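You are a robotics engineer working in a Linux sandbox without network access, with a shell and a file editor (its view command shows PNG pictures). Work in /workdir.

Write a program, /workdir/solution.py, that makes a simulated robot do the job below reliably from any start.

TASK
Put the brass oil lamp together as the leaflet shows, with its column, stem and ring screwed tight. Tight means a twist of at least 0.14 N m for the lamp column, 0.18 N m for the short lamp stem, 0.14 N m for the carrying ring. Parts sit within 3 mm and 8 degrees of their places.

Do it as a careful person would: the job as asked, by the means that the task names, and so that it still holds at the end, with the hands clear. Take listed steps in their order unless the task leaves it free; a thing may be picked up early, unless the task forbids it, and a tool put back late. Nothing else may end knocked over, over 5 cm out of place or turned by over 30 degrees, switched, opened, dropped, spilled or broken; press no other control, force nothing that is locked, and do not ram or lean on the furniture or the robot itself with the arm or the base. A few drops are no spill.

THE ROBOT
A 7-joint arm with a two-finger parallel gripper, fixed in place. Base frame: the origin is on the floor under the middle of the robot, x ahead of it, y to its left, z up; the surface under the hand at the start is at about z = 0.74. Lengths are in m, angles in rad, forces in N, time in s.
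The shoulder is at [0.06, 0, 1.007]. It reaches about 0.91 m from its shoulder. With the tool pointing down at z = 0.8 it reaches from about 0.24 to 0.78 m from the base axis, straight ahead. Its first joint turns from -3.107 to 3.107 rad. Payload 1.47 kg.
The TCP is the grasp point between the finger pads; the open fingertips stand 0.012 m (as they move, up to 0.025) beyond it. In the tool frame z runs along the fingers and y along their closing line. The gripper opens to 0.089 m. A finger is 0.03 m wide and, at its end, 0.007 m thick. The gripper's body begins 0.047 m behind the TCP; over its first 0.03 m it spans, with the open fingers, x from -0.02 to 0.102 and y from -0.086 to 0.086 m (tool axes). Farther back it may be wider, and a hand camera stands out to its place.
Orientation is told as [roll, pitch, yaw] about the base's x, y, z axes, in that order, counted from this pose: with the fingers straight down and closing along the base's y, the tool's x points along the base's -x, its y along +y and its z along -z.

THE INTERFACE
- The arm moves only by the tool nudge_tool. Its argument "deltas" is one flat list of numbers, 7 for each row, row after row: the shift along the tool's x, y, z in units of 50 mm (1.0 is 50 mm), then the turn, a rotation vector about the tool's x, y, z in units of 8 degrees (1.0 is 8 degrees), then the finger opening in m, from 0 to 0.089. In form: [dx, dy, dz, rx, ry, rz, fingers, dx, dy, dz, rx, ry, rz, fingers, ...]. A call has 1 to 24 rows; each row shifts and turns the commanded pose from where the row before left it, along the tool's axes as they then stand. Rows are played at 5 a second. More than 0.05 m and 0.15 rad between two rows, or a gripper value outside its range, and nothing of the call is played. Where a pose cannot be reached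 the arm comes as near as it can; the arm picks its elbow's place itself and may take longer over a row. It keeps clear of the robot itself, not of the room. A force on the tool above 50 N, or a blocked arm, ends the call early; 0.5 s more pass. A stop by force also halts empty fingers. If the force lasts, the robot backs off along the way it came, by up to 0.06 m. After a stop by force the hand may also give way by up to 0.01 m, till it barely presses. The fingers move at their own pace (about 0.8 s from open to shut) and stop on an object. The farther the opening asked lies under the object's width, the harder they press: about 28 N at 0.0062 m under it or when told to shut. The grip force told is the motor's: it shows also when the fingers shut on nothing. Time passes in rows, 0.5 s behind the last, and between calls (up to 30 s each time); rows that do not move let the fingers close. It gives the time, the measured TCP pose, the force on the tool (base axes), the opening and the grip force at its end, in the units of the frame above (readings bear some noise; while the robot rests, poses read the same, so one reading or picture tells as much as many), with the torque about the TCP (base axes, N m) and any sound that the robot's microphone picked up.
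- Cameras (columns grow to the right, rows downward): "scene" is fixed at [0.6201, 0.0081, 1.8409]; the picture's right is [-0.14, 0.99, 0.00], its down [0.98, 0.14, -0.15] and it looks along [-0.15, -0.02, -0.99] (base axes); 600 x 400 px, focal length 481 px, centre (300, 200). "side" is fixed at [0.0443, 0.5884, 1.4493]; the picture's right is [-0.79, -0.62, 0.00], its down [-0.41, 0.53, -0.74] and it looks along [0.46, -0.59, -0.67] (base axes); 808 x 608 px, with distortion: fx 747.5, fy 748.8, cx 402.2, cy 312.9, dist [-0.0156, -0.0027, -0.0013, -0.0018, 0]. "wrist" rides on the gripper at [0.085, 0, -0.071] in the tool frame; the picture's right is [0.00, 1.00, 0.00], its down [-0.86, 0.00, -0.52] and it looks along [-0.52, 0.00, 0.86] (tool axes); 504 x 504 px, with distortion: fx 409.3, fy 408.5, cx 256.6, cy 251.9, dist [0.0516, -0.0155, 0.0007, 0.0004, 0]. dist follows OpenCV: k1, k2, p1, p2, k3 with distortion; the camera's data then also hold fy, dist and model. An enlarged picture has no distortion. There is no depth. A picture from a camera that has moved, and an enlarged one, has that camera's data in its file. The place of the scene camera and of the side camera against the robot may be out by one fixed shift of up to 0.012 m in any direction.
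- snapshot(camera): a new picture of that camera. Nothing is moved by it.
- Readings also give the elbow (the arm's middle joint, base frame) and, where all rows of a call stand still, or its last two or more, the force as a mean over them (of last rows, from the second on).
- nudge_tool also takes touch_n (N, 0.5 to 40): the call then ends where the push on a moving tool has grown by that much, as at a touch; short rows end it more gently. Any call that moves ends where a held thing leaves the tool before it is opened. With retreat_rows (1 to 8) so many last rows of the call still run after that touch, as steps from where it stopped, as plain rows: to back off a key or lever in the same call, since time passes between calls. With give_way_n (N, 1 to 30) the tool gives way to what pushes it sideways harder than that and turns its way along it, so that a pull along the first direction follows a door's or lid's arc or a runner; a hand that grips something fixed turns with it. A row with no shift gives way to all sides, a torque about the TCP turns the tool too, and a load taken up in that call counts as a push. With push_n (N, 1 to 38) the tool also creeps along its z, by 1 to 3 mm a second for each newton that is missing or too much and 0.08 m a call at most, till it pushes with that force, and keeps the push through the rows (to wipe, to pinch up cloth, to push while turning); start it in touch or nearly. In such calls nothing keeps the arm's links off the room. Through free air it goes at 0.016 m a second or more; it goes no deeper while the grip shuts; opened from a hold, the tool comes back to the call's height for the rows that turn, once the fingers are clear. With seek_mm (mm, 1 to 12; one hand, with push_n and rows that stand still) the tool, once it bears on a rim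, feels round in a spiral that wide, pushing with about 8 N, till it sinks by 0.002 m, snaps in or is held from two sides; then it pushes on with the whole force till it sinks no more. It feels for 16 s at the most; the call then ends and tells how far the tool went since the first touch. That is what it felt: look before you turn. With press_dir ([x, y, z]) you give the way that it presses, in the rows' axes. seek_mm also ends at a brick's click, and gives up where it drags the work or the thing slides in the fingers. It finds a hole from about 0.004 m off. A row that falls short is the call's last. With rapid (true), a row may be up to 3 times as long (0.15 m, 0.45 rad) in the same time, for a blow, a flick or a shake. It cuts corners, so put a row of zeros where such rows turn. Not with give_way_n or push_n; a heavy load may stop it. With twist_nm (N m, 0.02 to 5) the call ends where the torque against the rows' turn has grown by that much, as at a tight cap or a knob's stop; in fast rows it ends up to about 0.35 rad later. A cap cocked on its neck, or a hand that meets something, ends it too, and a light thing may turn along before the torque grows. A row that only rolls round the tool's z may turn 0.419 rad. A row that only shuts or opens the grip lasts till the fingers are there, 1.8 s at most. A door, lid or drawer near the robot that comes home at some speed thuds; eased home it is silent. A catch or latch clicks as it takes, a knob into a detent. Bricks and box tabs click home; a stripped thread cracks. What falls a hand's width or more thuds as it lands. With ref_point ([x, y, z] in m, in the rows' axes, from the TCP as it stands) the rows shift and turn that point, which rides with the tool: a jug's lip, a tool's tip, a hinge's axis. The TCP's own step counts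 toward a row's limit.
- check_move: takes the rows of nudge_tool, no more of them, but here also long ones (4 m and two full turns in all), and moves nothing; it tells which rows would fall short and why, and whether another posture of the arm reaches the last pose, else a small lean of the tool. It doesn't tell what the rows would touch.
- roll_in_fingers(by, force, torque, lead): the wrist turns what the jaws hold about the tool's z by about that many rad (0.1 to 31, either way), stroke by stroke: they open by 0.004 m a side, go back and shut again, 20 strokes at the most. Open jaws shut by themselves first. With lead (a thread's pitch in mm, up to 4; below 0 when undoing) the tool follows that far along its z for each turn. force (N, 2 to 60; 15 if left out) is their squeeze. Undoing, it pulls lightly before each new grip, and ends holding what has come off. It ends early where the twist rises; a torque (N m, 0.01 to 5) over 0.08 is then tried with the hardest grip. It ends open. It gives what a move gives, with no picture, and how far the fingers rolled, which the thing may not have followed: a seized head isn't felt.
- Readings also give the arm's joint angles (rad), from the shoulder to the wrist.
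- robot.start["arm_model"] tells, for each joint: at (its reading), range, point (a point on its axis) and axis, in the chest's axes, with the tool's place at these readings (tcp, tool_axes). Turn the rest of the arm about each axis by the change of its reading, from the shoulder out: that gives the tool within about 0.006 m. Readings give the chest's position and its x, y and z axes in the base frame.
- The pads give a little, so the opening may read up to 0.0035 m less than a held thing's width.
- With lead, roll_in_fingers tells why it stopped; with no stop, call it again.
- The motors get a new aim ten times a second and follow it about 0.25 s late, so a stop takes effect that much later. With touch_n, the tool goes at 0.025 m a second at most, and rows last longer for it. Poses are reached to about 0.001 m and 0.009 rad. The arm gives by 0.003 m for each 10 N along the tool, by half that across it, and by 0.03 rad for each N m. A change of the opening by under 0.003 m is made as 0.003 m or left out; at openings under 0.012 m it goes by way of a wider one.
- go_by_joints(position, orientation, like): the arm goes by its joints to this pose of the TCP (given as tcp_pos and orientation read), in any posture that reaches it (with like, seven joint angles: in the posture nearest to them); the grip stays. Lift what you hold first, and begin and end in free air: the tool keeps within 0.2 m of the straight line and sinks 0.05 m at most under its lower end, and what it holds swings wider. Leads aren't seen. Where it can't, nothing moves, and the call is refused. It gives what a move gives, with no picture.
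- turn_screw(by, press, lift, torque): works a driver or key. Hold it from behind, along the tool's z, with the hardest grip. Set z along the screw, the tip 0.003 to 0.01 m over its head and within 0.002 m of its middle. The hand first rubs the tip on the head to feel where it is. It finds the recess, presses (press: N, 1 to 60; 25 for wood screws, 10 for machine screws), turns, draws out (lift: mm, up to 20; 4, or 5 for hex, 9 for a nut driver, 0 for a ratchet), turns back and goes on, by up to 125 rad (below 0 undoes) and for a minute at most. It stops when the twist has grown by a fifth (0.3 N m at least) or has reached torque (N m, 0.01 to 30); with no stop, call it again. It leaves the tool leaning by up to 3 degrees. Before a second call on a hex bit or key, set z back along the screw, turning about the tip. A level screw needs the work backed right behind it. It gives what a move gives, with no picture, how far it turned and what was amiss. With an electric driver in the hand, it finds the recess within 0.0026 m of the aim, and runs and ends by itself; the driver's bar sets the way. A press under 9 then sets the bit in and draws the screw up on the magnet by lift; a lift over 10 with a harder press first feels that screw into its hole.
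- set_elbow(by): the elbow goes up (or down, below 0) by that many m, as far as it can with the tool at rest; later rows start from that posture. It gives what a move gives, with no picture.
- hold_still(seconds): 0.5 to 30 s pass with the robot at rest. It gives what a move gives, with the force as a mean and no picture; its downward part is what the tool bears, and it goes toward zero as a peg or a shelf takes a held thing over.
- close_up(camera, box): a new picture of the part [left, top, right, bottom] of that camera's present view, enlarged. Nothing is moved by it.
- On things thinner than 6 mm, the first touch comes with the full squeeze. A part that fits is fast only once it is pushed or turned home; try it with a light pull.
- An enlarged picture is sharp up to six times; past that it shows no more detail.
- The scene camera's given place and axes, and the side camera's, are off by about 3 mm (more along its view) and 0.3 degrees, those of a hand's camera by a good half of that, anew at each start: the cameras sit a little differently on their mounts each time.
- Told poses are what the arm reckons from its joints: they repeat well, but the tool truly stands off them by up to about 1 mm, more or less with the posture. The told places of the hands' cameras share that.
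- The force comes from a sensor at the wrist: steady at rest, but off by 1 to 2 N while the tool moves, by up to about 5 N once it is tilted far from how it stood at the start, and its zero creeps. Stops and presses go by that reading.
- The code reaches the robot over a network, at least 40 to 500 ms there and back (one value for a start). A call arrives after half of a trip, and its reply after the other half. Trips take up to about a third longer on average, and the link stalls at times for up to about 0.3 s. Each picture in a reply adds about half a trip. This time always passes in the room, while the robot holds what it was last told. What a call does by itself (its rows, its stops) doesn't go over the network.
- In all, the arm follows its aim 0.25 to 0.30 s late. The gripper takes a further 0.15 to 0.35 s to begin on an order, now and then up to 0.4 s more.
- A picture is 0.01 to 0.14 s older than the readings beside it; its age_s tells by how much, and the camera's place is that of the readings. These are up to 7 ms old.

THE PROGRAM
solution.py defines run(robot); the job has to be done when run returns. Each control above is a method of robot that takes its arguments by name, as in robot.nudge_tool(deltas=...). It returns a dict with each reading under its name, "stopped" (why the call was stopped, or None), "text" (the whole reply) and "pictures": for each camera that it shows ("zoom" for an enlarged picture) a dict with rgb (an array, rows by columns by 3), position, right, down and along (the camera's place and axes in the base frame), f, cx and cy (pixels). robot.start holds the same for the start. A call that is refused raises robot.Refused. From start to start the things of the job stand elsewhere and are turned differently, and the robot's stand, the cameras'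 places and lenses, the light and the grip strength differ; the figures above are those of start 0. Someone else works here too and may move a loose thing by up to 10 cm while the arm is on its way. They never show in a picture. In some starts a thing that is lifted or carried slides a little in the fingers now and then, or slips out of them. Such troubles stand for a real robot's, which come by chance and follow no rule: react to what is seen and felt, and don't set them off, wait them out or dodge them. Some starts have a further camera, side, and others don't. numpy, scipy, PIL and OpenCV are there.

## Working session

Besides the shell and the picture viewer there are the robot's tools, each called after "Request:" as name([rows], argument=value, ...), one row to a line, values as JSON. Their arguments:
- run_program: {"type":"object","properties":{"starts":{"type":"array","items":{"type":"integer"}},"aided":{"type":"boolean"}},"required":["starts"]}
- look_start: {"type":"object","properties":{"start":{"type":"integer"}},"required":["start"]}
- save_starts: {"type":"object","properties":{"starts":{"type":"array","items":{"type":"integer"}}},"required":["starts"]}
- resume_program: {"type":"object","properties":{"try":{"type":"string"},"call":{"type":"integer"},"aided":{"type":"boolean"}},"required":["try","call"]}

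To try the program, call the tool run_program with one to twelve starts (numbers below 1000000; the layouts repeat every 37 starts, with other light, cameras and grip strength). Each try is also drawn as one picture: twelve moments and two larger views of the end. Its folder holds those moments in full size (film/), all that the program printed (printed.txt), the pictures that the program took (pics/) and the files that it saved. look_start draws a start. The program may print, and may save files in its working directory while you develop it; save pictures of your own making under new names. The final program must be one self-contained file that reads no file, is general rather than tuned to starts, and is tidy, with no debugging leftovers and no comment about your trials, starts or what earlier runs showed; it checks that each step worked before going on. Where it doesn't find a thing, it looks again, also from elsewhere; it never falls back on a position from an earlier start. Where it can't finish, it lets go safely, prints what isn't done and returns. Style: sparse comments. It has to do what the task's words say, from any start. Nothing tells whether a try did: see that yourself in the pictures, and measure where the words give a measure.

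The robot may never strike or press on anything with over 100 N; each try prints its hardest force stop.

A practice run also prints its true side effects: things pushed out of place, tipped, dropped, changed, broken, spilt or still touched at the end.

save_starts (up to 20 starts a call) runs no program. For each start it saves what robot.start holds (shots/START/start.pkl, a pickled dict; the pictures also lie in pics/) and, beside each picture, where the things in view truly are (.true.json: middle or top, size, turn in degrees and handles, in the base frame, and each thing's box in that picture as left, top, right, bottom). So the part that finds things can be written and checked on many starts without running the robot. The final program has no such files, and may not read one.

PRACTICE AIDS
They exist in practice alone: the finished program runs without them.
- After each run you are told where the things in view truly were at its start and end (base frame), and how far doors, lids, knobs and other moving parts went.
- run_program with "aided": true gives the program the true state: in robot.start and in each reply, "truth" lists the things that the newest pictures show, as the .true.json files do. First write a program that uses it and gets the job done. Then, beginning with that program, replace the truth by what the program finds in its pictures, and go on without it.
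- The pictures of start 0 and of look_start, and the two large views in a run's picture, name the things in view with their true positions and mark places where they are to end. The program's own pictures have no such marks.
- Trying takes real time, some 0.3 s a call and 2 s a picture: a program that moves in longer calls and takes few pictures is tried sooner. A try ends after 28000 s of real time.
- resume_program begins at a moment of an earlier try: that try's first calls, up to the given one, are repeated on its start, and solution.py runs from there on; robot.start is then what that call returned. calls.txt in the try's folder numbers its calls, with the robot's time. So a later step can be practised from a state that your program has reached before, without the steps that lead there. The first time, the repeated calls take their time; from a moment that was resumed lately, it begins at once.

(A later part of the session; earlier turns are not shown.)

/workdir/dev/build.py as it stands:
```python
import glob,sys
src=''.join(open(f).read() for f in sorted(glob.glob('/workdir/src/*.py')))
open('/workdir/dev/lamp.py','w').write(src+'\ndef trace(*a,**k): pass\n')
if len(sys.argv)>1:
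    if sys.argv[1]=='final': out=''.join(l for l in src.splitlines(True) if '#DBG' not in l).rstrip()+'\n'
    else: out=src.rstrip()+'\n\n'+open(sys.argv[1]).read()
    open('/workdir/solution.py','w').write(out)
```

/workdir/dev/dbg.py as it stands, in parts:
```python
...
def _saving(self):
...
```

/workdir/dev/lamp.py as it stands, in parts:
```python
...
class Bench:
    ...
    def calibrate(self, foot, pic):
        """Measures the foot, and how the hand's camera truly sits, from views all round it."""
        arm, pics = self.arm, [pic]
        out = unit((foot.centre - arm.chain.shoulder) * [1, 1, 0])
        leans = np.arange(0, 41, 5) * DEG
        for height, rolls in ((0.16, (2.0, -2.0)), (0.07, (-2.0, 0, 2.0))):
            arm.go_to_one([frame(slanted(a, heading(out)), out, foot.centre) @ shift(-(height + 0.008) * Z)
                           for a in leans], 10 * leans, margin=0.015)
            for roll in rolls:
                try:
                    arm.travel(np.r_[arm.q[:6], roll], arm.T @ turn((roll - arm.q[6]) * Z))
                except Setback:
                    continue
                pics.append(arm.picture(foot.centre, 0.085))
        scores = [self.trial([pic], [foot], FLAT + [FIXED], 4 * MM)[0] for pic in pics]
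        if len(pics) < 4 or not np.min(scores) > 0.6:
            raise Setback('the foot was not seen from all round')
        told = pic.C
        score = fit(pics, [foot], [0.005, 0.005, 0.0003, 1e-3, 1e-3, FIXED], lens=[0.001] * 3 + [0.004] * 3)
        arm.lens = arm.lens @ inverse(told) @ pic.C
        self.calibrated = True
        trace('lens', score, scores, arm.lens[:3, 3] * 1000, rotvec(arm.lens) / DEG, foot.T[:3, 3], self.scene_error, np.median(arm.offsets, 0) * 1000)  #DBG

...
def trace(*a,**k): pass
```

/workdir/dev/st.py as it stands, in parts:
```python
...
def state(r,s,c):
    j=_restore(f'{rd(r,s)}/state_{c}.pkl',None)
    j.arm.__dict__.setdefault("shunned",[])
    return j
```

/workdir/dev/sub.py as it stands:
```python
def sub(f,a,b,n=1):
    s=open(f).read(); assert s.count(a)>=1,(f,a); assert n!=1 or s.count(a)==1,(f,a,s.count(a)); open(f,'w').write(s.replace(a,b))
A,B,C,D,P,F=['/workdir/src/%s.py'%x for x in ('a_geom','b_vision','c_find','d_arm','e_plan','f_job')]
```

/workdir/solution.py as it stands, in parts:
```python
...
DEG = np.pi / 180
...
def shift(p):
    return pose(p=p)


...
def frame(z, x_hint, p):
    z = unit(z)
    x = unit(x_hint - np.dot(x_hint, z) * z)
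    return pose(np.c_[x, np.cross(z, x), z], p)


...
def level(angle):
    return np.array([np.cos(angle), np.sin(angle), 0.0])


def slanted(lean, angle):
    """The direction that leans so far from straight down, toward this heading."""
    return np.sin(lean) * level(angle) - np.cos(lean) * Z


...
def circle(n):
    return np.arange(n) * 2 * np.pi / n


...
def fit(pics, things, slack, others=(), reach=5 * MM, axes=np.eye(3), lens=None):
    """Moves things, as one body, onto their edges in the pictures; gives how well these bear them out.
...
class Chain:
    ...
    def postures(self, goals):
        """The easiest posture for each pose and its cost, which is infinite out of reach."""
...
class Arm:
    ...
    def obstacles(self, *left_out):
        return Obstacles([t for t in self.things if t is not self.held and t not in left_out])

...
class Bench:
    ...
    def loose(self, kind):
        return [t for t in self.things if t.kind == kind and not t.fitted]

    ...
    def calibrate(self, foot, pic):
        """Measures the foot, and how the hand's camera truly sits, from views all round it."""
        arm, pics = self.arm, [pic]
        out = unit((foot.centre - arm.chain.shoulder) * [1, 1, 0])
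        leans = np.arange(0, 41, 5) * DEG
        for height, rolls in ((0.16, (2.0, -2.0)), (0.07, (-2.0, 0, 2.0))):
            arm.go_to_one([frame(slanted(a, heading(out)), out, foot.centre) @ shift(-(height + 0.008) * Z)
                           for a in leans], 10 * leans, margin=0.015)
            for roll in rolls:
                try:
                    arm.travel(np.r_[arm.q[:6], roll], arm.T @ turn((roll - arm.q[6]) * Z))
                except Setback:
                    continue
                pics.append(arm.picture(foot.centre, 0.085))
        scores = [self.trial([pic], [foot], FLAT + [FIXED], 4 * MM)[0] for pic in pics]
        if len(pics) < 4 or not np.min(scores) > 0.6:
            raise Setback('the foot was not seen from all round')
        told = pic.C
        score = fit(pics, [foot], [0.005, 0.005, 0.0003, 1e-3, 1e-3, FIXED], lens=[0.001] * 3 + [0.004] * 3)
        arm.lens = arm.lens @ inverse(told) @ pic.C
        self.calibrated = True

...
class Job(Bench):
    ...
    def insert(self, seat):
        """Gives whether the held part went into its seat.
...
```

```bash
cd /workdir/dev && python3 - <<'EOF'
from sub import *
sub(F, "        score = fit(pics, [foot], [0.005, 0.005, 0.0003", "        fit(pics, [foot], [0.005, 0.005, 0.0003")
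sub(F, "trace('lens', score, scores,", "trace('lens', scores,")
EOF
cd /workdir && python3 dev/build.py final && python3 -m py_compile solution.py && grep -c "trace\|DBG" solution.py; md5sum solution.py; cp solution.py dev/tmp/final_074.py; sed -n 1,26p solution.py
```

```text
0
35687dff7a9595183a26f91318759ced  solution.py
"""Assembles the brass oil lamp: finds the parts, fits them in the leaflet's order and screws them tight."""
import contextlib
import itertools

import cv2
import numpy as np
from scipy.optimize import linear_sum_assignment
from scipy.spatial import ConvexHull, cKDTree
from scipy.spatial.transform import Rotation

MM = 0.001
DEG = np.pi / 180
TABLE = 0.74
X, Y, Z = np.eye(3)
DOWN = np.diag([-1.0, 1.0, -1.0, 1.0])
inverse = np.linalg.inv


class Setback(Exception):
    """A step did not work."""


class Missing(Setback):
    """A part is nowhere on the table."""
```

Request:
run_program(starts=[26,27,28,29,30])

```text
start 26: the program ran to its end; ended at 801 s after 511 calls; force stops 0; side effects: none; picture: runs/074_start26/film.png
truly, at the start (base frame, m): lamp foot middle [0.466, 0.339, 0.762], turned -39.0 degrees; four-beaked oil font middle [0.252, 0.442, 0.758], turned 113.0 degrees; wick holder middle [0.578, 0.43, 0.758], turned -38.0 degrees; wick holder middle [0.44, 0.51, 0.758], turned 149.0 degrees; wick holder middle [0.535, 0.513, 0.758], turned -85.0 degrees; wick holder middle [0.503, 0.471, 0.758], turned -44.0 degrees; font lid middle [0.244, 0.733, 0.75], turned -137.0 degrees; lamp shade middle [0.496, 0.094, 0.793], turned -34.0 degrees; lamp shade middle [0.571, 0.044, 0.793], turned -34.0 degrees; lamp column middle [0.509, 0.198, 0.756], turned -141.0 degrees; short lamp stem middle [0.583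, 0.111, 0.754], turned -20.0 degrees; carrying ring middle [0.803, 0.028, 0.748], turned 79.0 degrees; shade block middle [0.533, 0.069, 0.751], turned -34.0 degrees
truly, at the end (base frame, m): lamp foot middle [0.466, 0.339, 0.762], turned -39.0 degrees; four-beaked oil font middle [0.466, 0.339, 0.85], turned 175.0 degrees; wick holder middle [0.516, 0.279, 0.875], turned -23.0 degrees; wick holder middle [0.415, 0.398, 0.875], turned 145.0 degrees; wick holder middle [0.406, 0.288, 0.875], turned -64.0 degrees; wick holder middle [0.526, 0.389, 0.875], turned -37.0 degrees; font lid middle [0.466, 0.339, 0.876], turned -162.0 degrees; lamp shade middle [0.532, 0.333, 0.9], turned 85.0 degrees; lamp shade middle [0.4, 0.344, 0.9], turned -95.0 degrees; lamp column middle [0.466, 0.339, 0.835], turned -69.0 degrees; short lamp stem middle [0.466, 0.339, 0.917], turned -37.0 degrees; carrying ring middle [0.466, 0.339, 0.969], turned 52.0 degrees; shade block middle [0.533, 0.069, 0.751], turned -34.0 degrees
The column is tight at 0.26 N m.
The stem is tight at 0.27 N m.
Setback: the ring has shifted in the fingers.
The ring is tight at 0.32 N m.

start 27: the program ran to its end; ended at 847 s after 529 calls; force stops 0; side effects: none; picture: runs/074_start27/film.png
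truly, at the start (base frame, m): lamp foot middle [0.53, 0.232, 0.762], turned 2.0 degrees; four-beaked oil font middle [0.268, 0.423, 0.758], turned 159.0 degrees; wick holder middle [0.594, 0.44, 0.758], turned 167.0 degrees; wick holder middle [0.119, 0.541, 0.758], turned 180.0 degrees; wick holder middle [0.495, 0.489, 0.758], turned 27.0 degrees; wick holder middle [0.701, 0.286, 0.758], turned -64.0 degrees; font lid middle [0.428, 0.635, 0.75], turned -118.0 degrees; lamp shade middle [0.584, -0.045, 0.793], turned -22.0 degrees; lamp shade middle [0.668, -0.079, 0.793], turned -22.0 degrees; lamp column middle [0.71, 0.059, 0.756], turned -146.0 degrees; short lamp stem middle [0.852, 0.169, 0.754], turned 64.0 degrees; carrying ring middle [0.701, 0.156, 0.752], turned 104.0 degrees; shade block middle [0.626, -0.062, 0.751], turned -22.0 degrees; peg board middle [0.799, 0.069, 0.751], turned -42.0 degrees
truly, at the end (base frame, m): lamp foot middle [0.53, 0.232, 0.762], turned 2.0 degrees; four-beaked oil font middle [0.529, 0.233, 0.85], turned 72.0 degrees; wick holder middle [0.565, 0.163, 0.875], turned 118.0 degrees; wick holder middle [0.494, 0.303, 0.875], turned 131.0 degrees; wick holder middle [0.6, 0.268, 0.875], turned -21.0 degrees; wick holder middle [0.459, 0.197, 0.875], turned -97.0 degrees; font lid middle [0.529, 0.232, 0.876], turned -152.0 degrees; lamp shade middle [0.549, 0.295, 0.9], turned -18.0 degrees; lamp shade middle [0.509, 0.17, 0.9], turned 162.0 degrees; lamp column middle [0.53, 0.232, 0.835], turned 99.0 degrees; short lamp stem middle [0.53, 0.232, 0.917], turned -36.0 degrees; carrying ring middle [0.53, 0.232, 0.969], turned -171.0 degrees; shade block middle [0.626, -0.062, 0.751], turned -22.0 degrees
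The column is tight at 0.25 N m.
The stem is tight at 0.28 N m.
The ring is tight at 0.41 N m.

start 28: the program ran to its end; ended at 706 s after 509 calls; force stops 0; side effects: none; picture: runs/074_start28/film.png
truly, at the start (base frame, m): lamp foot middle [0.516, 0.209, 0.762], turned -50.0 degrees; four-beaked oil font middle [0.369, 0.292, 0.758], turned 46.0 degrees; wick holder middle [0.431, 0.375, 0.758], turned -98.0 degrees; wick holder middle [0.545, 0.372, 0.758], turned 93.0 degrees; wick holder middle [0.479, 0.672, 0.758], turned 85.0 degrees; wick holder middle [0.596, 0.286, 0.758], turned 152.0 degrees; font lid middle [0.185, 0.347, 0.75], turned -148.0 degrees; lamp shade middle [0.564, -0.001, 0.793], turned -48.0 degrees; lamp shade middle [0.625, -0.067, 0.793], turned -48.0 degrees; lamp column middle [0.802, 0.158, 0.756], turned 141.0 degrees; short lamp stem middle [0.635, 0.379, 0.753], turned -169.0 degrees; carrying ring middle [0.677, 0.163, 0.748], turned -103.0 degrees; wick block middle [0.396, 0.509, 0.749], turned -45.0 degrees; leaflet middle [0.724, 0.539, 0.873], turned -50.0 degrees; shade block middle [0.595, -0.034, 0.751], turned -48.0 degrees
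truly, at the end (base frame, m): lamp foot middle [0.516, 0.209, 0.762], turned -50.0 degrees; four-beaked oil font middle [0.516, 0.209, 0.85], turned 128.0 degrees; wick holder middle [0.507, 0.131, 0.875], turned -130.0 degrees; wick holder middle [0.594, 0.2, 0.875], turned 80.0 degrees; wick holder middle [0.438, 0.218, 0.875], turned 76.0 degrees; wick holder middle [0.525, 0.286, 0.875], turned -140.0 degrees; font lid middle [0.516, 0.209, 0.876], turned -179.0 degrees; lamp shade middle [0.476, 0.261, 0.9], turned 38.0 degrees; lamp shade middle [0.557, 0.157, 0.9], turned -142.0 degrees; lamp column middle [0.516, 0.209, 0.835], turned -22.0 degrees; short lamp stem middle [0.516, 0.209, 0.917], turned -79.0 degrees; carrying ring middle [0.516, 0.209, 0.969], turned -169.0 degrees; shade block middle [0.595, -0.034, 0.751], turned -48.0 degrees
The column is tight at 0.25 N m.
Setback: the font has shifted in the fingers.
Setback: the stem has shifted in the fingers.
The stem is tight at 0.29 N m.
The ring is tight at 0.36 N m.

start 29: the program ran to its end; ended at 893 s after 609 calls; force stops 0; side effects: none; picture: runs/074_start29/film.png
truly, at the start (base frame, m): lamp foot middle [0.499, 0.203, 0.762], turned -12.0 degrees; four-beaked oil font middle [0.343, 0.425, 0.758], turned -43.0 degrees; wick holder middle [0.494, 0.49, 0.758], turned -45.0 degrees; wick holder middle [0.403, 0.306, 0.758], turned 94.0 degrees; wick holder middle [0.459, 0.383, 0.758], turned 64.0 degrees; wick holder middle [0.515, 0.684, 0.758], turned -90.0 degrees; font lid middle [0.127, 0.513, 0.75], turned -32.0 degrees; lamp shade middle [0.654, 0.094, 0.793], turned -42.0 degrees; lamp shade middle [0.721, 0.033, 0.793], turned -42.0 degrees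; lamp column middle [0.611, 0.42, 0.756], turned 125.0 degrees; short lamp stem middle [0.674, 0.391, 0.754], turned 159.0 degrees; carrying ring middle [0.61, -0.018, 0.748], turned 1.0 degrees; shade block middle [0.688, 0.063, 0.751], turned -42.0 degrees
truly, at the end (base frame, m): lamp foot middle [0.499, 0.203, 0.762], turned -12.0 degrees; four-beaked oil font middle [0.499, 0.203, 0.85], turned -66.0 degrees; wick holder middle [0.572, 0.175, 0.875], turned -52.0 degrees; wick holder middle [0.471, 0.13, 0.875], turned 67.0 degrees; wick holder middle [0.528, 0.276, 0.875], turned 57.0 degrees; wick holder middle [0.427, 0.231, 0.875], turned 124.0 degrees; font lid middle [0.499, 0.204, 0.876], turned -104.0 degrees; lamp shade middle [0.473, 0.264, 0.9], turned 24.0 degrees; lamp shade middle [0.526, 0.142, 0.9], turned -156.0 degrees; lamp column middle [0.499, 0.203, 0.835], turned 42.0 degrees; short lamp stem middle [0.499, 0.203, 0.917], turned -106.0 degrees; carrying ring middle [0.499, 0.203, 0.969], turned 7.0 degrees; shade block middle [0.687, 0.063, 0.751], turned -42.0 degrees
The column is tight at 0.24 N m.
Setback: the font slipped out of the fingers.
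Setback: the lid slipped out of the fingers.
The stem is tight at 0.31 N m.
Setback: the ring slipped out of the fingers.
Setback: the ring has shifted in the fingers.
The ring is tight at 0.41 N m.

start 30: the program ran to its end; ended at 1324 s after 984 calls; force stops 0; side effects: none; picture: runs/074_start30/film.png
truly, at the start (base frame, m): lamp foot middle [0.63, 0.282, 0.762], turned 54.0 degrees; four-beaked oil font middle [0.49, 0.075, 0.758], turned -121.0 degrees; wick holder middle [0.54, 0.371, 0.758], turned -130.0 degrees; wick holder middle [0.49, 0.307, 0.758], turned 25.0 degrees; wick holder middle [0.439, 0.268, 0.758], turned -148.0 degrees; wick holder middle [0.516, 0.526, 0.758], turned 107.0 degrees; font lid middle [0.266, 0.388, 0.75], turned 125.0 degrees; lamp shade middle [0.637, -0.016, 0.793], turned -25.0 degrees; lamp shade middle [0.718, -0.054, 0.793], turned -25.0 degrees; lamp column middle [0.881, 0.159, 0.76], turned -16.0 degrees; short lamp stem middle [0.927, 0.052, 0.765], turned -106.0 degrees; carrying ring middle [0.766, 0.127, 0.752], turned -147.0 degrees; wick block middle [0.396, 0.509, 0.749], turned -45.0 degrees
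truly, at the end (base frame, m): lamp foot middle [0.617, 0.224, 0.762], turned 54.0 degrees; four-beaked oil font middle [0.617, 0.224, 0.85], turned -106.0 degrees; wick holder middle [0.54, 0.371, 0.758], turned -130.0 degrees; wick holder middle [0.49, 0.307, 0.758], turned 25.0 degrees; wick holder middle [0.439, 0.268, 0.758], turned -148.0 degrees; wick holder middle [0.516, 0.526, 0.758], turned 107.0 degrees; font lid middle [0.617, 0.224, 0.876], turned 157.0 degrees; lamp shade middle [0.637, -0.016, 0.793], turned -25.0 degrees; lamp shade middle [0.718, -0.054, 0.793], turned -25.0 degrees; lamp column middle [0.617, 0.224, 0.835], turned 156.0 degrees; short lamp stem middle [1.116, 0.35, 0.751], turned 43.0 degrees; carrying ring middle [0.759, 0.094, 0.748], turned -154.0 degrees
Setback: the stem cannot be made out.
The column is tight at 0.24 N m.
Setback: the lid does not go in.
Setback: the lid has shifted in the fingers.
Setback: no stem is to be found.
Setback: the stem does not sit in its place.
Setback: no stem is to be found.
Setback: the stem does not sit in its place.
Setback: no stem is to be found.
Setback: the stem does not sit in its place.
Setback: no stem is to be found.
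Setback: the stem does not sit in its place.
Setback: no stem is to be found.
Setback: the stem does not sit in its place.
Setback: no stem is to be found.
Setback: the stem does not sit in its place.
Setback: no stem is to be found.
Setback: the stem does not sit in its place.
Setback: no stem is to be found.
Setback: the stem does not sit in its place.
Setback: no stem is to be found.
Setback: the stem does not sit in its place.
Setback: no stem is to be found.
Setback: the stem does not sit in its place.
Setback: no stem is to be found.
Setback: the stem does not sit in its place.
Setback: no stem is to be found.
Setback: the stem does not sit in its place.
Setback: no stem is to be found.
Not done: stem, ring, wick holder, wick holder, wick holder, wick holder, shade, shade; no stem is to be found.
```

View /workdir/runs/074_start30/film.png

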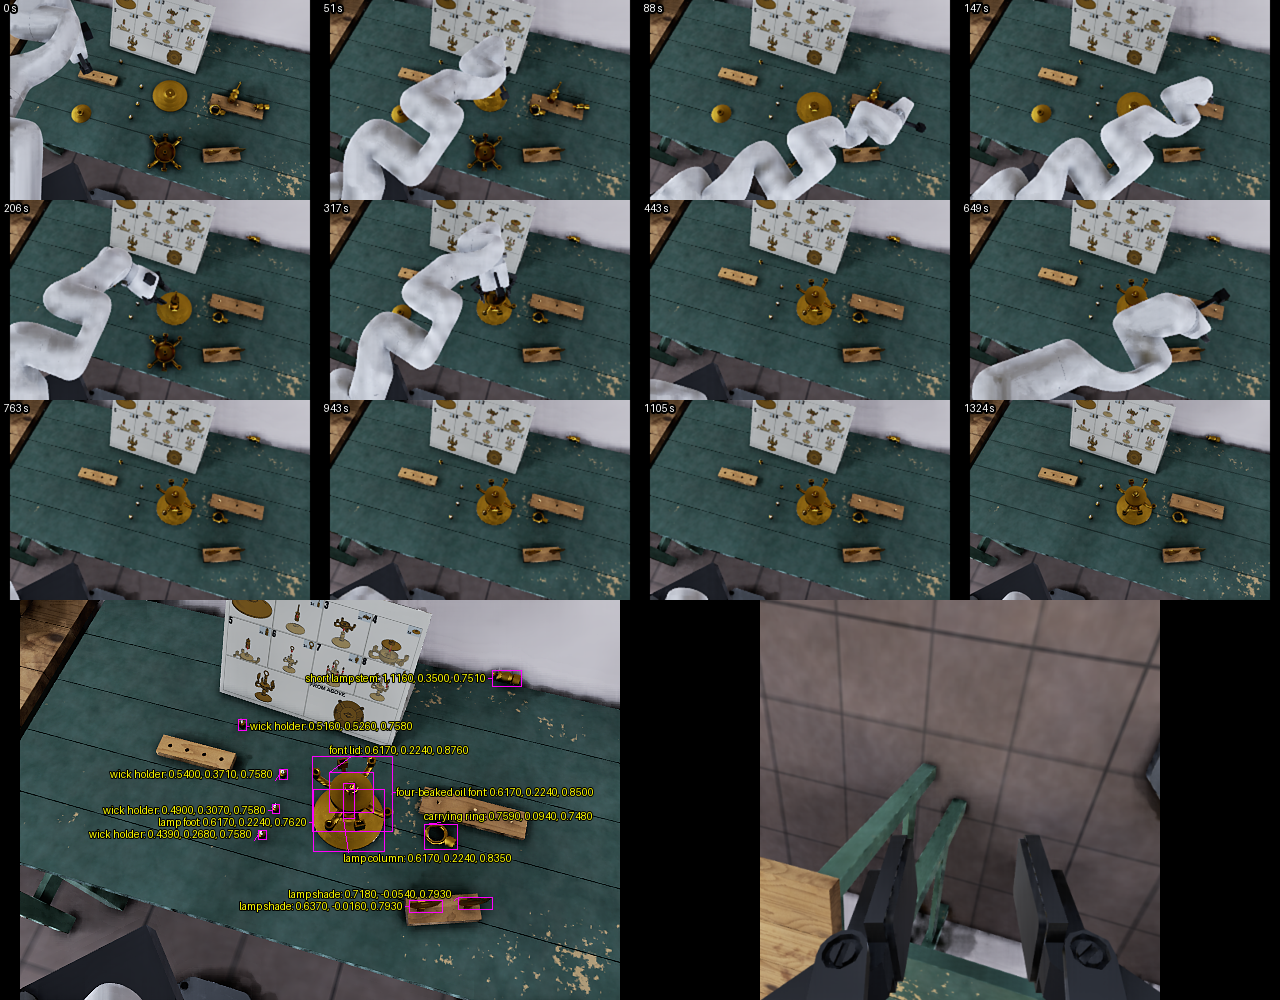

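```bash
cd /workdir && sed -n 1,140p runs/074_start30/calls.txt | cut -c1-150 | awk 'NR>30' ; ls runs/074_start30/pics | grep png | head -60 | tr '\n' ' '
```

```text
31 44.6 s close_up
32 47.8 s go_by_joints
33 48.0 s close_up
34 51.1 s go_by_joints
35 51.3 s close_up
36 54.2 s nudge_tool
37 55.1 s go_by_joints
38 55.2 s close_up
39 56.2 s nudge_tool
40 59.0 s nudge_tool
41 60.5 s nudge_tool
42 62.4 s nudge_tool
43 62.5 s close_up
44 64.5 s go_by_joints
45 66.8 s nudge_tool
46 69.3 s nudge_tool
47 70.9 s nudge_tool
48 71.8 s nudge_tool
49 73.7 s nudge_tool
50 75.3 s nudge_tool
51 77.6 s go_by_joints
52 77.8 s close_up
53 78.9 s close_up
54 81.9 s go_by_joints
55 82.0 s close_up
56 82.4 s close_up
57 85.0 s nudge_tool
58 87.8 s go_by_joints
59 91.8 s nudge_tool
60 93.5 s nudge_tool
61 95.0 s nudge_tool
62 97.2 s go_by_joints
63 98.9 s nudge_tool
64 99.0 s close_up
65 101.3 s go_by_joints
66 103.0 s go_by_joints
67 103.2 s close_up
68 103.4 s close_up
69 103.5 s close_up
70 103.8 s close_up
71 106.4 s go_by_joints
72 108.8 s go_by_joints
73 108.9 s close_up
74 109.1 s close_up
75 109.3 s close_up
76 109.5 s close_up
77 116.2 s go_by_joints
78 118.0 s go_by_joints
79 118.1 s close_up
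80 118.9 s close_up
81 125.0 s nudge_tool
82 126.8 s go_by_joints
83 130.6 s nudge_tool
84 132.7 s nudge_tool
85 134.1 s nudge_tool
86 137.2 s go_by_joints
87 139.1 s nudge_tool
88 139.2 s close_up
89 139.8 s close_up
90 142.6 s nudge_tool
91 146.0 s go_by_joints
92 146.2 s close_up
93 147.3 s nudge_tool
94 150.2 s nudge_tool
95 152.2 s nudge_tool
96 154.0 s nudge_tool
97 154.1 s close_up
98 155.5 s go_by_joints
99 158.9 s go_by_joints
100 161.9 s go_by_joints
101 163.0 s go_by_joints
102 164.5 s nudge_tool
103 166.9 s nudge_tool
104 168.4 s nudge_tool
105 169.3 s nudge_tool
106 171.1 s nudge_tool
107 174.7 s go_by_joints
108 174.9 s close_up
109 175.2 s close_up
110 177.1 s nudge_tool
111 179.2 s go_by_joints
112 181.3 s go_by_joints
113 181.5 s close_up
114 182.4 s nudge_tool
115 185.1 s nudge_tool
116 186.8 s nudge_tool
117 188.6 s nudge_tool
118 188.8 s close_up
119 192.0 s go_by_joints
120 194.8 s go_by_joints
121 194.9 s close_up
122 195.1 s close_up
123 196.7 s nudge_tool
124 196.8 s close_up
125 197.0 s close_up
126 198.4 s nudge_tool
127 199.5 s nudge_tool
128 202.1 s nudge_tool
129 203.6 s nudge_tool
130 204.4 s nudge_tool
131 206.3 s nudge_tool
132 207.5 s nudge_tool
133 209.6 s go_by_joints
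134 212.8 s go_by_joints
135 213.8 s go_by_joints
136 215.6 s nudge_tool
137 217.3 s nudge_tool
138 218.9 s nudge_tool
139 224.0 s nudge_tool
140 225.4 s nudge_tool
000_scene.png 000_side.png 000_wrist.png 002_zoom.png 003_zoom.png 004_zoom.png 005_zoom.png 009_zoom.png 010_zoom.png 011_zoom.png 012_zoom.png 016_zoom.png 017_zoom.png 018_zoom.png 019_zoom.png 023_zoom.png 026_zoom.png 027_zoom.png 031_zoom.png 034_zoom.png 038_zoom.png 040_zoom.png 043_zoom.png 046_zoom.png 053_zoom.png 064_zoom.png 065_zoom.png 068_zoom.png 069_zoom.png 080_zoom.png 083_zoom.png 084_zoom.png 085_zoom.png 086_zoom.png 090_zoom.png 091_zoom.png 092_zoom.png 093_zoom.png 097_zoom.png 098_zoom.png 1002_zoom.png 1003_zoom.png 1004_zoom.png 1005_zoom.png 1007_zoom.png 1009_zoom.png 1011_zoom.png 1013_zoom.png 1015_zoom.png 1017_zoom.png 1019_zoom.png 1022_zoom.png 1024_zoom.png 1026_zoom.png 1028_zoom.png 1030_zoom.png 1032_zoom.png 1034_zoom.png 1036_zoom.png 1038_zoom.png 
```

```bash
cd /workdir && python3 - <<'EOF'
import cv2,numpy as np
d='runs/074_start30/pics/'
ims=[]
for n in ('064','065','068','069','080','083','084','085'):
    im=cv2.resize(cv2.imread(d+n+'_zoom.png'),(450,450),interpolation=cv2.INTER_AREA); im=(255*(im/255.)**0.8).astype(np.uint8); cv2.putText(im,n,(5,20),0,0.7,(0,255,255),2); ims.append(im)
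cv2.imwrite('view/a.png',np.vstack([np.hstack(ims[:4]),np.hstack(ims[4:])]))
EOF
python3 dev/build.py dev/dbg.py; grep -v "#DBG" src/e_plan.py
```

```text
# ---------------------------------------------------------------- choosing grasps

# For each part: the middle of a grip (its y is the closing line), its width, its number of turns about z, its price.
SIDEWAYS = turn(90 * DEG * X)
GRIPS = {
    'foot': [(shift(29 * MM * Z), 36, 24, 0)],
    'column': [(shift(32 * MM * Z), 35, 36, 0)],
    'font': [(shift(28 * MM * Z), 80, 2, 0), (shift(31.5 * MM * Z), 17, 24, 0.3)],
    'lid': [(shift(17 * MM * Z), 24, 24, 0)],
    'stem': [(shift(26 * MM * Z), 27, 36, 0), (shift(31 * MM * Z) @ SIDEWAYS, 62, 2, 2)],
    'ring': [(shift(42 * MM * Z) @ SIDEWAYS @ turn(90 * DEG * Z), 47.5, 2, 0),
             (shift(42 * MM * Z) @ SIDEWAYS, 47.5, 12, 2), (shift(33 * MM * Z) @ SIDEWAYS, 66, 2, 2),
             (shift(7.5 * MM * Z), 21.8, 24, 2.5)],
    'wick holder': [(shift(20.5 * MM * Z), 15, 24, 0)],
    'shade': [(shift(78 * MM * Z) @ turn(90 * DEG * Z), 56, 2, 0), (shift(82 * MM * Z), 2, 2, 3)],
    'flat shade': [(shift(57 * MM * Z) @ turn(90 * DEG * Z), 54.3, 2, 0)],
}
# Where on the pad the middle of the grip lies: across it, and behind the tip.
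PAD_PLACES = [*itertools.product((0, -4, 4, -8, 8, -11, 11), (3.5, 5, 6.5, 8, 11, 14)),
              (-12.5, 2.5), (12.5, 2.5), (-14, 1), (14, 1)]
PAD_PLACES = sorted(((x * MM, d * MM, 8 / min(d, 15 - abs(x)) - 0.7) for x, d in PAD_PLACES),
                    key=lambda place: place[2] + 20 * abs(place[0]))
BACK_OFF = 0.05


class Grasp:
    """G is the tool's pose in the part's frame, pad the grip's place on the pads, and q the arm's posture."""

    def __init__(self, G, width, opening, pad, q):
        self.G, self.width, self.opening, self.pad, self.q = G, width, opening, pad, q
        self.shut, self.open = hand_boxes(width), hand_boxes(opening)

    def suits(self, thing):
        points = apply(inverse(self.G), thing.shape.points)
        checks = [(self.shut[:4], 0, -0.4), (self.shut[4:], 0, 1.5)] + [(self.open, d, 2) for d in (0, 0.012, 0.025)]
        return all(box_distance(boxes, points + back * Z, 3 * MM) > least * MM for boxes, back, least in checks)

    def gap(self, T, obstacles, enough):
        """The clearance of the hand as it shuts at T, and on its way there or back."""
        gap = obstacles.hand_gap(T, self.shut)
        for back in (0, 0.012, 0.03, BACK_OFF):
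            if gap >= enough:
                gap = min(gap, obstacles.hand_gap(T @ shift(-back * Z), self.open))
        return gap


def tightness(gap):
    return 150 * max(0.007 - gap, 0)


def lean(T):
    return np.arccos(np.clip(-T[..., 2, 2], -1, 1))


def grasps(arm, thing, obstacles, shallow=False):
    """Yields the ways to take a thing, the easiest first: cost, and grasps that differ only on the pads."""
    pad_places = [place for place in PAD_PLACES if place[1] > 3 * MM or shallow or thing.flat]
    ways = []
    for middle, width, spins, price in GRIPS['flat shade' if thing.flat else thing.kind]:
        for spin, pitch in itertools.product(circle(spins), circle(36)):
            G = middle @ turn(spin * Z) @ turn(pitch * Y) @ DOWN
            T = thing.T @ G
            if lean(T) < 63 * DEG and abs(T[2, 1]) < 0.45:
                ways.append((G, width * MM, price + 0.6 * lean(T) + 4 * abs(T[2, 1])))
                if price > 1 and 0.04 < abs(T[2, 1]) < 0.2:
                    lower_pad = apply(T, -np.sign(T[2, 1]) * width / 2 * MM * Y)
                    levelled = about(lower_pad, swung(T[:3, 1], unit(T[:3, 1] * [1, 1, 0]))) @ T
                    ways.append((inverse(thing.T) @ levelled, width * MM, ways[-1][2] + 0.2))
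    if not ways:
        return
    goals = [thing.T @ G @ shift(-0.02 * Z) for G, _, _ in ways]
    for cost, i, q in arm.reachable(goals, [way[2] for way in ways], obstacles):
        G, width, _ = ways[i]
        found = []
        for (x, depth, price), spare in itertools.product(pad_places, (0.015, 0.008)):
            if len(found) > 7 or (found and found[-1][1].pad == (x, depth)):
                continue
            shifted = G @ shift((-x, 0, depth - fingertip(width)))
            room = apply(thing.T @ shifted, box_corners(hand_boxes(width)[:2]))[..., 2].min() - TABLE
            if room < (0.3 if thing.flat else 1.0) * MM:
                continue
            grasp = Grasp(shifted, width, min(width + spare, OPEN), (x, depth), q)
            gap = grasp.gap(thing.T @ grasp.G, obstacles, 2.5 * MM)
            if gap >= 2.5 * MM and grasp.suits(thing):
                found.append((price + tightness(gap + 2 * MM) + 40 * (0.015 - spare), grasp))
        if found:
            yield cost, found


def grasp_cost(arm, thing, obstacles):
    return min([cost + min(price for price, _ in choices)
                for cost, choices in itertools.islice(grasps(arm, thing, obstacles), 6)], default=np.inf)


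class Seat:
    """Where a part is let go (T); how far above that it first meets what takes it, and how far it may fall."""

    def __init__(self, T, entry, fall=0.0, price=0.0):
        self.T, self.entry, self.fall, self.price = T, entry, fall, price
        self.q = None

    def above(self, height):
        return shift(height * Z) @ self.T


HOVER = 0.012
STANDOFF = 0.04


def best_placing(arm, choices, seats, obstacles, limit=np.inf, least=1.5 * MM):
    """The cheapest way to bring the thing to one of the seats with one of these grasps: cost, grasp, seat."""
    goals = np.array([seat.above(seat.entry) @ choices[0][1].G for seat in seats])
    prices = np.where(lean(goals) < 100 * DEG, [seat.price for seat in seats] + 0.5 * lean(goals), np.inf)
    best = (limit, None, None)
    for cost, i, q in arm.reachable(goals, prices, obstacles, 0.02 + seats[0].entry / 2):
        seat = seats[i]
        if cost + min(price for price, _ in choices) >= best[0]:
            break
        for price, grasp in choices:
            if cost + price >= best[0]:
                continue
            low = seat.above(seat.fall) @ grasp.G
            gap = grasp.gap(low, obstacles, least)
            for height in np.arange(0.012, seat.entry + STANDOFF, 0.012):
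                if gap >= least:
                    gap = min(gap, obstacles.hand_gap(shift(height * Z) @ low, grasp.shut))
            ends = [low, seat.above(seat.entry + STANDOFF) @ grasp.G, low @ shift(-BACK_OFF * Z)]
            if gap >= least and cost + price + tightness(gap) < best[0] and arm.follows(q, ends, obstacles):
                best = (cost + price + tightness(gap), grasp, seat)
                seat.q = q
    return best


def plan(arm, thing, seats, tried=(), shallow=False):
    """A grasp that brings the thing to one of the seats, or None. Grasps like those tried before cost more."""
    obstacles = arm.obstacles(thing)
    best, weighed, rivals = (np.inf, None, None), {}, 0
    for cost, choices in itertools.islice(grasps(arm, thing, obstacles, shallow), 150 if seats else 0):
        if cost + 0.8 > best[0] or rivals > 12:
            break
        rivals += best[1] is not None
        first = choices[0][1]
        T = thing.T @ first.G
        cost += sum(1.5 * (np.linalg.norm(rotvec(inverse(T) @ old)) < 0.3) for old in tried)
        if not arm.follows(first.q, [T, T @ shift(-BACK_OFF * Z), shift(0.04 * Z) @ T], obstacles):
            continue
        fresh = []
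        for price, grasp in choices:
            key = (grasp.opening, grasp.pad, *np.round(grasp.G[2 if thing.kind in ROUND else slice(3)], 3).ravel())
            if cost + price < weighed.get(key, np.inf):
                weighed[key] = cost + price
                fresh.append((price, grasp))
        if fresh:
            price, grasp, seat = best_placing(arm, fresh, seats, obstacles, best[0] - cost)
            if grasp:
                best = (cost + price, grasp, seat)
    return best[1]
```

View /workdir/view/a.png

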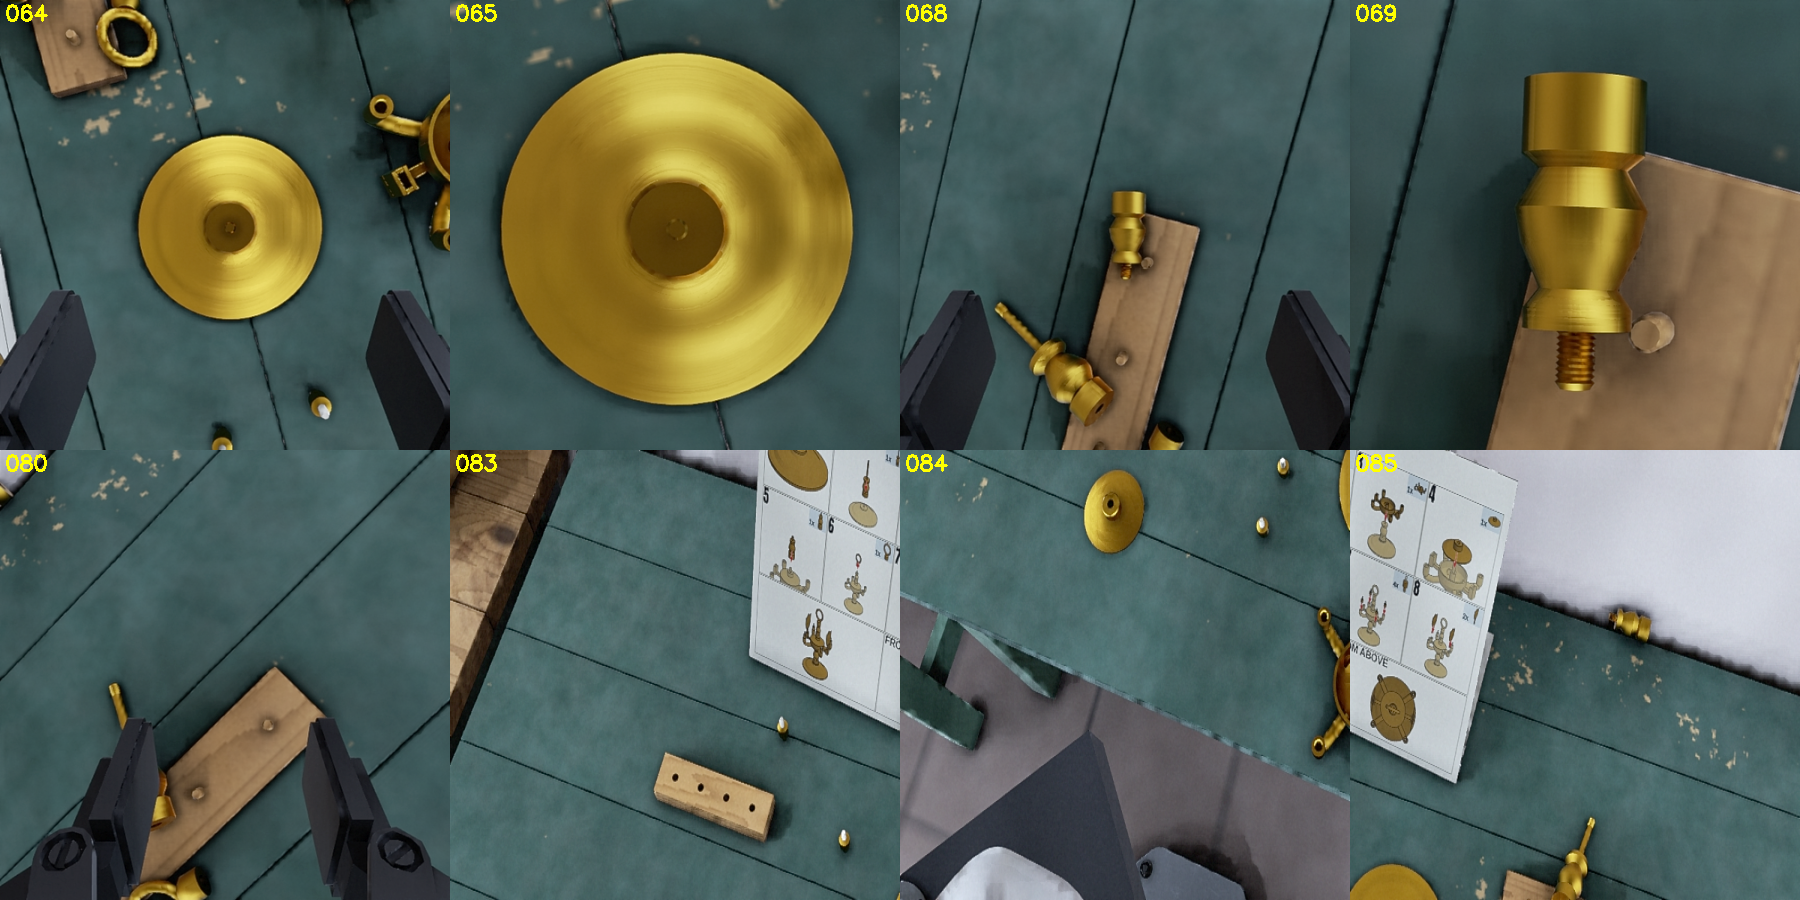

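```bash
cd /workdir && cat dev/st.py && cat >> solution.py <<'EOF'

def _nodrag(self, thing):
    trace('would drag', thing.kind, thing.T.tolist())
    _saving_only(self)
    raise SystemError('stop')
def _saving_only(self):
    global _step
    _step = lambda s: None
    _saving(self)
Job.drag = _nodrag
_run2 = run
def run(robot):
    try: _run2(robot)
    except SystemError: print('stopped before the drag')
EOF
python3 -m py_compile solution.py; sed -n '/^def fingertip/,/^# -------.*pictures/p' solution.py; grep -n "LYING\|^ROUND" solution.py | head -4; sed -n '/^def make_stem/,/^def /p;/^def make_column/,/^def /p' solution.py; grep -n "stem" solution.py | head
```

```text
"""load a saved job state offline"""
import sys,glob,pickle
sys.path.insert(0,'/workdir/dev')
src=open('/workdir/dev/lamp.py').read()
exec(src)
import types
dbg=open('/workdir/dev/dbg.py').read()
_J={}
exec(dbg[dbg.index('def _restore'):dbg.index('_run = run')])
np.set_printoptions(precision=3, suppress=True, linewidth=200)
def rd(r,s): return sorted(glob.glob(f'/workdir/runs/{int(r):03d}_start{s}')+glob.glob(f'/workdir/runs/{int(r):03d}_start{s}_*'))[0]
def state(r,s,c):
    j=_restore(f'{rd(r,s)}/state_{c}.pkl',None)
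    j.arm.__dict__.setdefault("shunned",[])
    return j
def fingertip(width):
    """How far the fingertips stand beyond the TCP at this opening."""
    return np.interp(width / MM, [0, 15, 30, 50, 70, 89], [24, 25, 24.5, 22.5, 18.5, 12]) * MM


def hand_boxes(width):
    """The hand as boxes (x, y and z limits) in the tool frame; the first four are the fingers."""
    h, t = width / MM / 2, fingertip(width) / MM
    finger = [(-15, 15, h, h + 7, t - 40, t), (-9, 9, h, h + 13, t - 45, t - 9),
              (-14, 14, h + 2, h + 18, t - 60, t - 40), (-8, 8, h, h + 32, t - 75, t - 55),
              (-8, 8, h, h + 52, t - 100, t - 64)]
    boxes = [box for a, b, c, d, e, f in finger for box in ((a, b, c, d, e, f), (a, b, -d, -c, e, f))]
    boxes += [(-27, 27, -52, 52, -90, -46), (-40, 40, -53, 53, -180, -80), (-59, -30, -20, 20, -121, -78),
              (71, 111, -16, 16, -102, -61), (30, 82, -12, 12, -132, -83), (-44, 44, -56, 44, -290, -180)]
    return np.array(boxes, float).reshape(-1, 3, 2) * MM


BOX_CORNERS = np.array(list(itertools.product((0, 1), repeat=3)))


def box_corners(boxes):
    return boxes[:, np.arange(3), BOX_CORNERS]


def box_distance(boxes, points, limit=0.03):
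    """The least distance of any point from any box, up to a limit; below zero inside one."""
    points = np.ascontiguousarray(points.T)
    for group in (boxes[:10], boxes[10:]):
        if len(group):
            inside = (points > group[..., 0].min(0)[:, None] - limit) & (points < group[..., 1].max(0)[:, None] + limit)
            near = points[:, inside[0] & inside[1] & inside[2]]
            out = np.array([np.maximum(group[:, k, :1] - near[k], near[k] - group[:, k, 1:]) for k in range(3)])
            most = out.max(0)
            close = most < limit
            distances = np.linalg.norm(np.maximum(out[:, close], 0), axis=0) + np.minimum(most[close], 0)
            limit = distances.min(initial=limit)
    return limit


# ---------------------------------------------------------------- pictures
280:ROUND = ('foot', 'column', 'lid', 'stem', 'wick holder')
529:LYING = {'column': 93, 'stem': 88, 'ring': 99, 'wick holder': 90, 'shade': 91.5}
541:    if kind in LYING:
542:        poses.append((turn(LYING[kind] * DEG * X) @ shift(-SHAPES[kind].centre), 2 * np.pi))
267:    'stem': Shape().lathe(
280:ROUND = ('foot', 'column', 'lid', 'stem', 'wick holder')
528:             'column': 1, 'stem': 1, 'ring': 1, 'shade': 2, 'wick holder': 4}
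529:LYING = {'column': 93, 'stem': 88, 'ring': 99, 'wick holder': 90, 'shade': 91.5}
1067:    'stem': [(shift(26 * MM * Z), 27, 36, 0), (shift(31 * MM * Z) @ SIDEWAYS, 62, 2, 2)],
1223:AXIAL = ('foot', 'column', 'lid', 'stem')
1517:SCREWED = {'column': (0.14, 32, 56.5), 'stem': (0.18, 27, 19), 'ring': (0.14, 8, 33)}
1519:STACK = {'column': (32, 12), 'font': (92, 65.5), 'lid': (126, 31.5), 'stem': (146, 11.5), 'ring': (196, 12)}
1520:STEPS = ['column', 'font', 'lid', 'stem', 'ring'] + ['wick holder'] * 4 + ['shade'] * 2
2117:        stem, doubtful = self.lamp('stem')[0], self.lamp('ring', 'wick holder', 'shade')
```

Request:
run_program(starts=[30], aided=true)

```text
start 30: the program ran to its end; ended at 81 s after 56 calls; force stops 0; side effects: none; picture: runs/075_start30/film.png
truly, at the start (base frame, m): lamp foot middle [0.63, 0.282, 0.762], turned 54.0 degrees; four-beaked oil font middle [0.49, 0.075, 0.758], turned -121.0 degrees; wick holder middle [0.54, 0.371, 0.758], turned -130.0 degrees; wick holder middle [0.49, 0.307, 0.758], turned 25.0 degrees; wick holder middle [0.439, 0.268, 0.758], turned -148.0 degrees; wick holder middle [0.516, 0.526, 0.758], turned 107.0 degrees; font lid middle [0.266, 0.388, 0.75], turned 125.0 degrees; lamp shade middle [0.637, -0.016, 0.793], turned -25.0 degrees; lamp shade middle [0.718, -0.054, 0.793], turned -25.0 degrees; lamp column middle [0.881, 0.159, 0.76], turned -16.0 degrees; short lamp stem middle [0.927, 0.052, 0.765], turned -106.0 degrees; carrying ring middle [0.766, 0.127, 0.752], turned -147.0 degrees; wick block middle [0.396, 0.509, 0.749], turned -45.0 degrees
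truly, at the end (base frame, m): lamp foot middle [0.609, 0.243, 0.762], turned 54.0 degrees; four-beaked oil font middle [0.49, 0.075, 0.758], turned -121.0 degrees; wick holder middle [0.54, 0.371, 0.758], turned -130.0 degrees; wick holder middle [0.49, 0.307, 0.758], turned 25.0 degrees; wick holder middle [0.439, 0.268, 0.758], turned -148.0 degrees; wick holder middle [0.516, 0.526, 0.758], turned 107.0 degrees; font lid middle [0.266, 0.388, 0.75], turned 125.0 degrees; lamp shade middle [0.637, -0.016, 0.793], turned -25.0 degrees; lamp shade middle [0.718, -0.054, 0.793], turned -25.0 degrees; lamp column middle [0.881, 0.159, 0.76], turned -16.0 degrees; short lamp stem middle [0.927, 0.052, 0.765], turned -106.0 degrees; carrying ring middle [0.766, 0.127, 0.752], turned -147.0 degrees; peg board middle [0.85, 0.104, 0.751], turned -45.0 degrees; shade block middle [0.678, -0.035, 0.751], turned -25.0 degrees
stopped before the drag
```

```bash
cd /workdir && tail -8 runs/075_start30/trace.txt | cut -c1-400; ls runs/075_start30/*.pkl; sed -n 255,280p solution.py; cat > dev/tmp/e1.py <<'EOF'
import sys; sys.path.insert(0,'/workdir/dev')
from st import *
j=state(75,30,56)
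for t in j.things: print(t.kind, t.centre, t.T[:3,2], t.fitted)
stem=j.loose('stem')[0]; arm=j.arm
ob=arm.obstacles(stem)
print('shoulder',arm.chain.shoulder)
# which tool directions reach a point near the stem with the fingertips
for tilt in range(30,95,5):
    row=[]
    for az in range(-60,61,15):
        goals=[frame(slanted(tilt*DEG,az*DEG),level(az*DEG+r),stem.centre)@shift(-0.017*Z) for r in circle(12)+0.01]
        q,c=arm.chain.postures(goals)
        row.append(int(np.isfinite(c).sum()))
    print(tilt,row)
EOF
python3 dev/tmp/e1.py
```

```text
  76.7 c53 -- 
  76.7 c53 -- 
  80.9 c56 locate stem 0.9925 [0.926 0.051 0.765] 86.74 #6
  80.9 c56 NOTE vet stem [0.926 0.051 0.765] inf inf 
  80.9 c56 plan stem inf 0 
  80.9 c56 plan stem inf 0 
  80.9 c56 would drag stem [[-0.51591194702962, 0.04861759604155071, -0.8552608913467556, 0.9529250589396058], [-0.8566415895986653, -0.029540218433639593, 0.5150655904491817, 0.03549891068640765], [-0.00022334273677138177, 0.9983805411014544, 0.056888006363279085, 0.7627883568640462], [0.0, 0.0, 0.0, 1.0]] 
  80.9 c56 -- 
runs/075_start30/state_0.pkl
runs/075_start30/state_43.pkl
runs/075_start30/state_49.pkl
runs/075_start30/state_53.pkl
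runs/075_start30/state_56.pkl


SHAPES = {
    'foot': Shape(step=2.0, grain=5.0).lathe(
        [(0, 0), (74, 0), (74, 5.1), (50, 14), (26, 22), (18, 25.4), (18, 32.1), (3.9, 32.1), (3.9, 43), (2.9, 44),
         (0, 44)]).done(),
    'column': Shape().lathe(
        [(4.3, 3), (4.3, 0), (14.8, 0), (14.8, 15), (10.6, 18), (16.3, 26), (17.3, 32), (13.8, 42), (9.8, 50),
         (15.9, 55), (15.9, 60), (3.8, 60), (3.8, 124.6), (2.8, 125.6), (0, 125.6)]).done(),
    'font': font_shape(),
    'lid': Shape().lathe(
        [(0, 0), (36, 0), (41, 1.5), (41, 2.4), (12, 8.3), (12, 19.3), (11, 20.3), (4.4, 20.3), (4.4, 17)]).done(),
    'stem': Shape().lathe(
        [(4.3, 3), (4.3, 0), (12.35, 0), (12.35, 15), (8.8, 18), (13.35, 26), (11.8, 33), (7.8, 42), (10.9, 46),
         (10.9, 50.1), (3.7, 50.1), (3.7, 61), (2.7, 62), (0, 62)]).done(),
    'ring': ring_shape(),
    'wick holder': Shape('small brass', 0.6, 2.0).lathe(
        [(0, 0), (2.9, 0), (3.9, 1), (3.9, 12), (7.5, 12), (7.5, 24), (3.2, 26.3), (3.2, 35), (2.3, 37),
         (0, 37)]).done(),
    'shade': shade_shape(),
    'shade block': block_shape(140, 50, 22),
    'peg board': block_shape(220, 60, 12, (-75, 0, 75)),
    'wick block': block_shape(170, 44, 19),
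    'leaflet': leaflet_shape(),
}
ROUND = ('foot', 'column', 'lid', 'stem', 'wick holder')
leaflet [0.719 0.543 0.873] [0. 0. 1.] False
peg board [0.849 0.103 0.751] [-0.    -0.001  1.   ] False
wick block [0.394 0.509 0.749] [0. 0. 1.] False
shade block [ 0.675 -0.038  0.751] [0. 0. 1.] False
shade [ 0.716 -0.058  0.793] [0. 0. 1.] False
shade [ 0.635 -0.018  0.793] [0. 0. 1.] False
foot [0.609 0.242 0.762] [0. 0. 1.] True
font [0.49  0.074 0.758] [0. 0. 1.] False
lid [0.262 0.388 0.75 ] [0. 0. 1.] False
column [0.881 0.158 0.76 ] [ 0.828  0.494 -0.265] False
stem [0.926 0.051 0.765] [-0.855  0.515  0.057] False
ring [0.767 0.124 0.753] [-0.562  0.827  0.026] False
wick holder [0.435 0.268 0.758] [0. 0. 1.] False
wick holder [0.539 0.369 0.758] [-0. -0.  1.] False
wick holder [0.489 0.305 0.758] [ 0. -0.  1.] False
wick holder [0.514 0.528 0.758] [0. 0. 1.] False
shoulder [ 0.06  -0.     1.007]
30 [0, 0, 0, 0, 0, 0, 0, 0, 0]
35 [0, 0, 0, 0, 0, 0, 0, 0, 0]
40 [0, 0, 0, 0, 0, 0, 0, 0, 0]
45 [0, 0, 0, 12, 12, 12, 0, 0, 0]
50 [0, 0, 0, 12, 12, 12, 11, 0, 0]
55 [0, 0, 0, 12, 12, 12, 12, 0, 0]
60 [0, 0, 0, 12, 12, 12, 12, 0, 0]
65 [0, 0, 11, 12, 12, 12, 12, 0, 0]
70 [0, 0, 12, 12, 12, 12, 12, 0, 0]
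75 [0, 0, 12, 12, 12, 12, 12, 0, 0]
80 [0, 0, 8, 11, 11, 10, 11, 0, 0]
85 [0, 0, 0, 12, 11, 12, 12, 0, 0]
90 [0, 0, 0, 12, 12, 12, 12, 0, 0]
```

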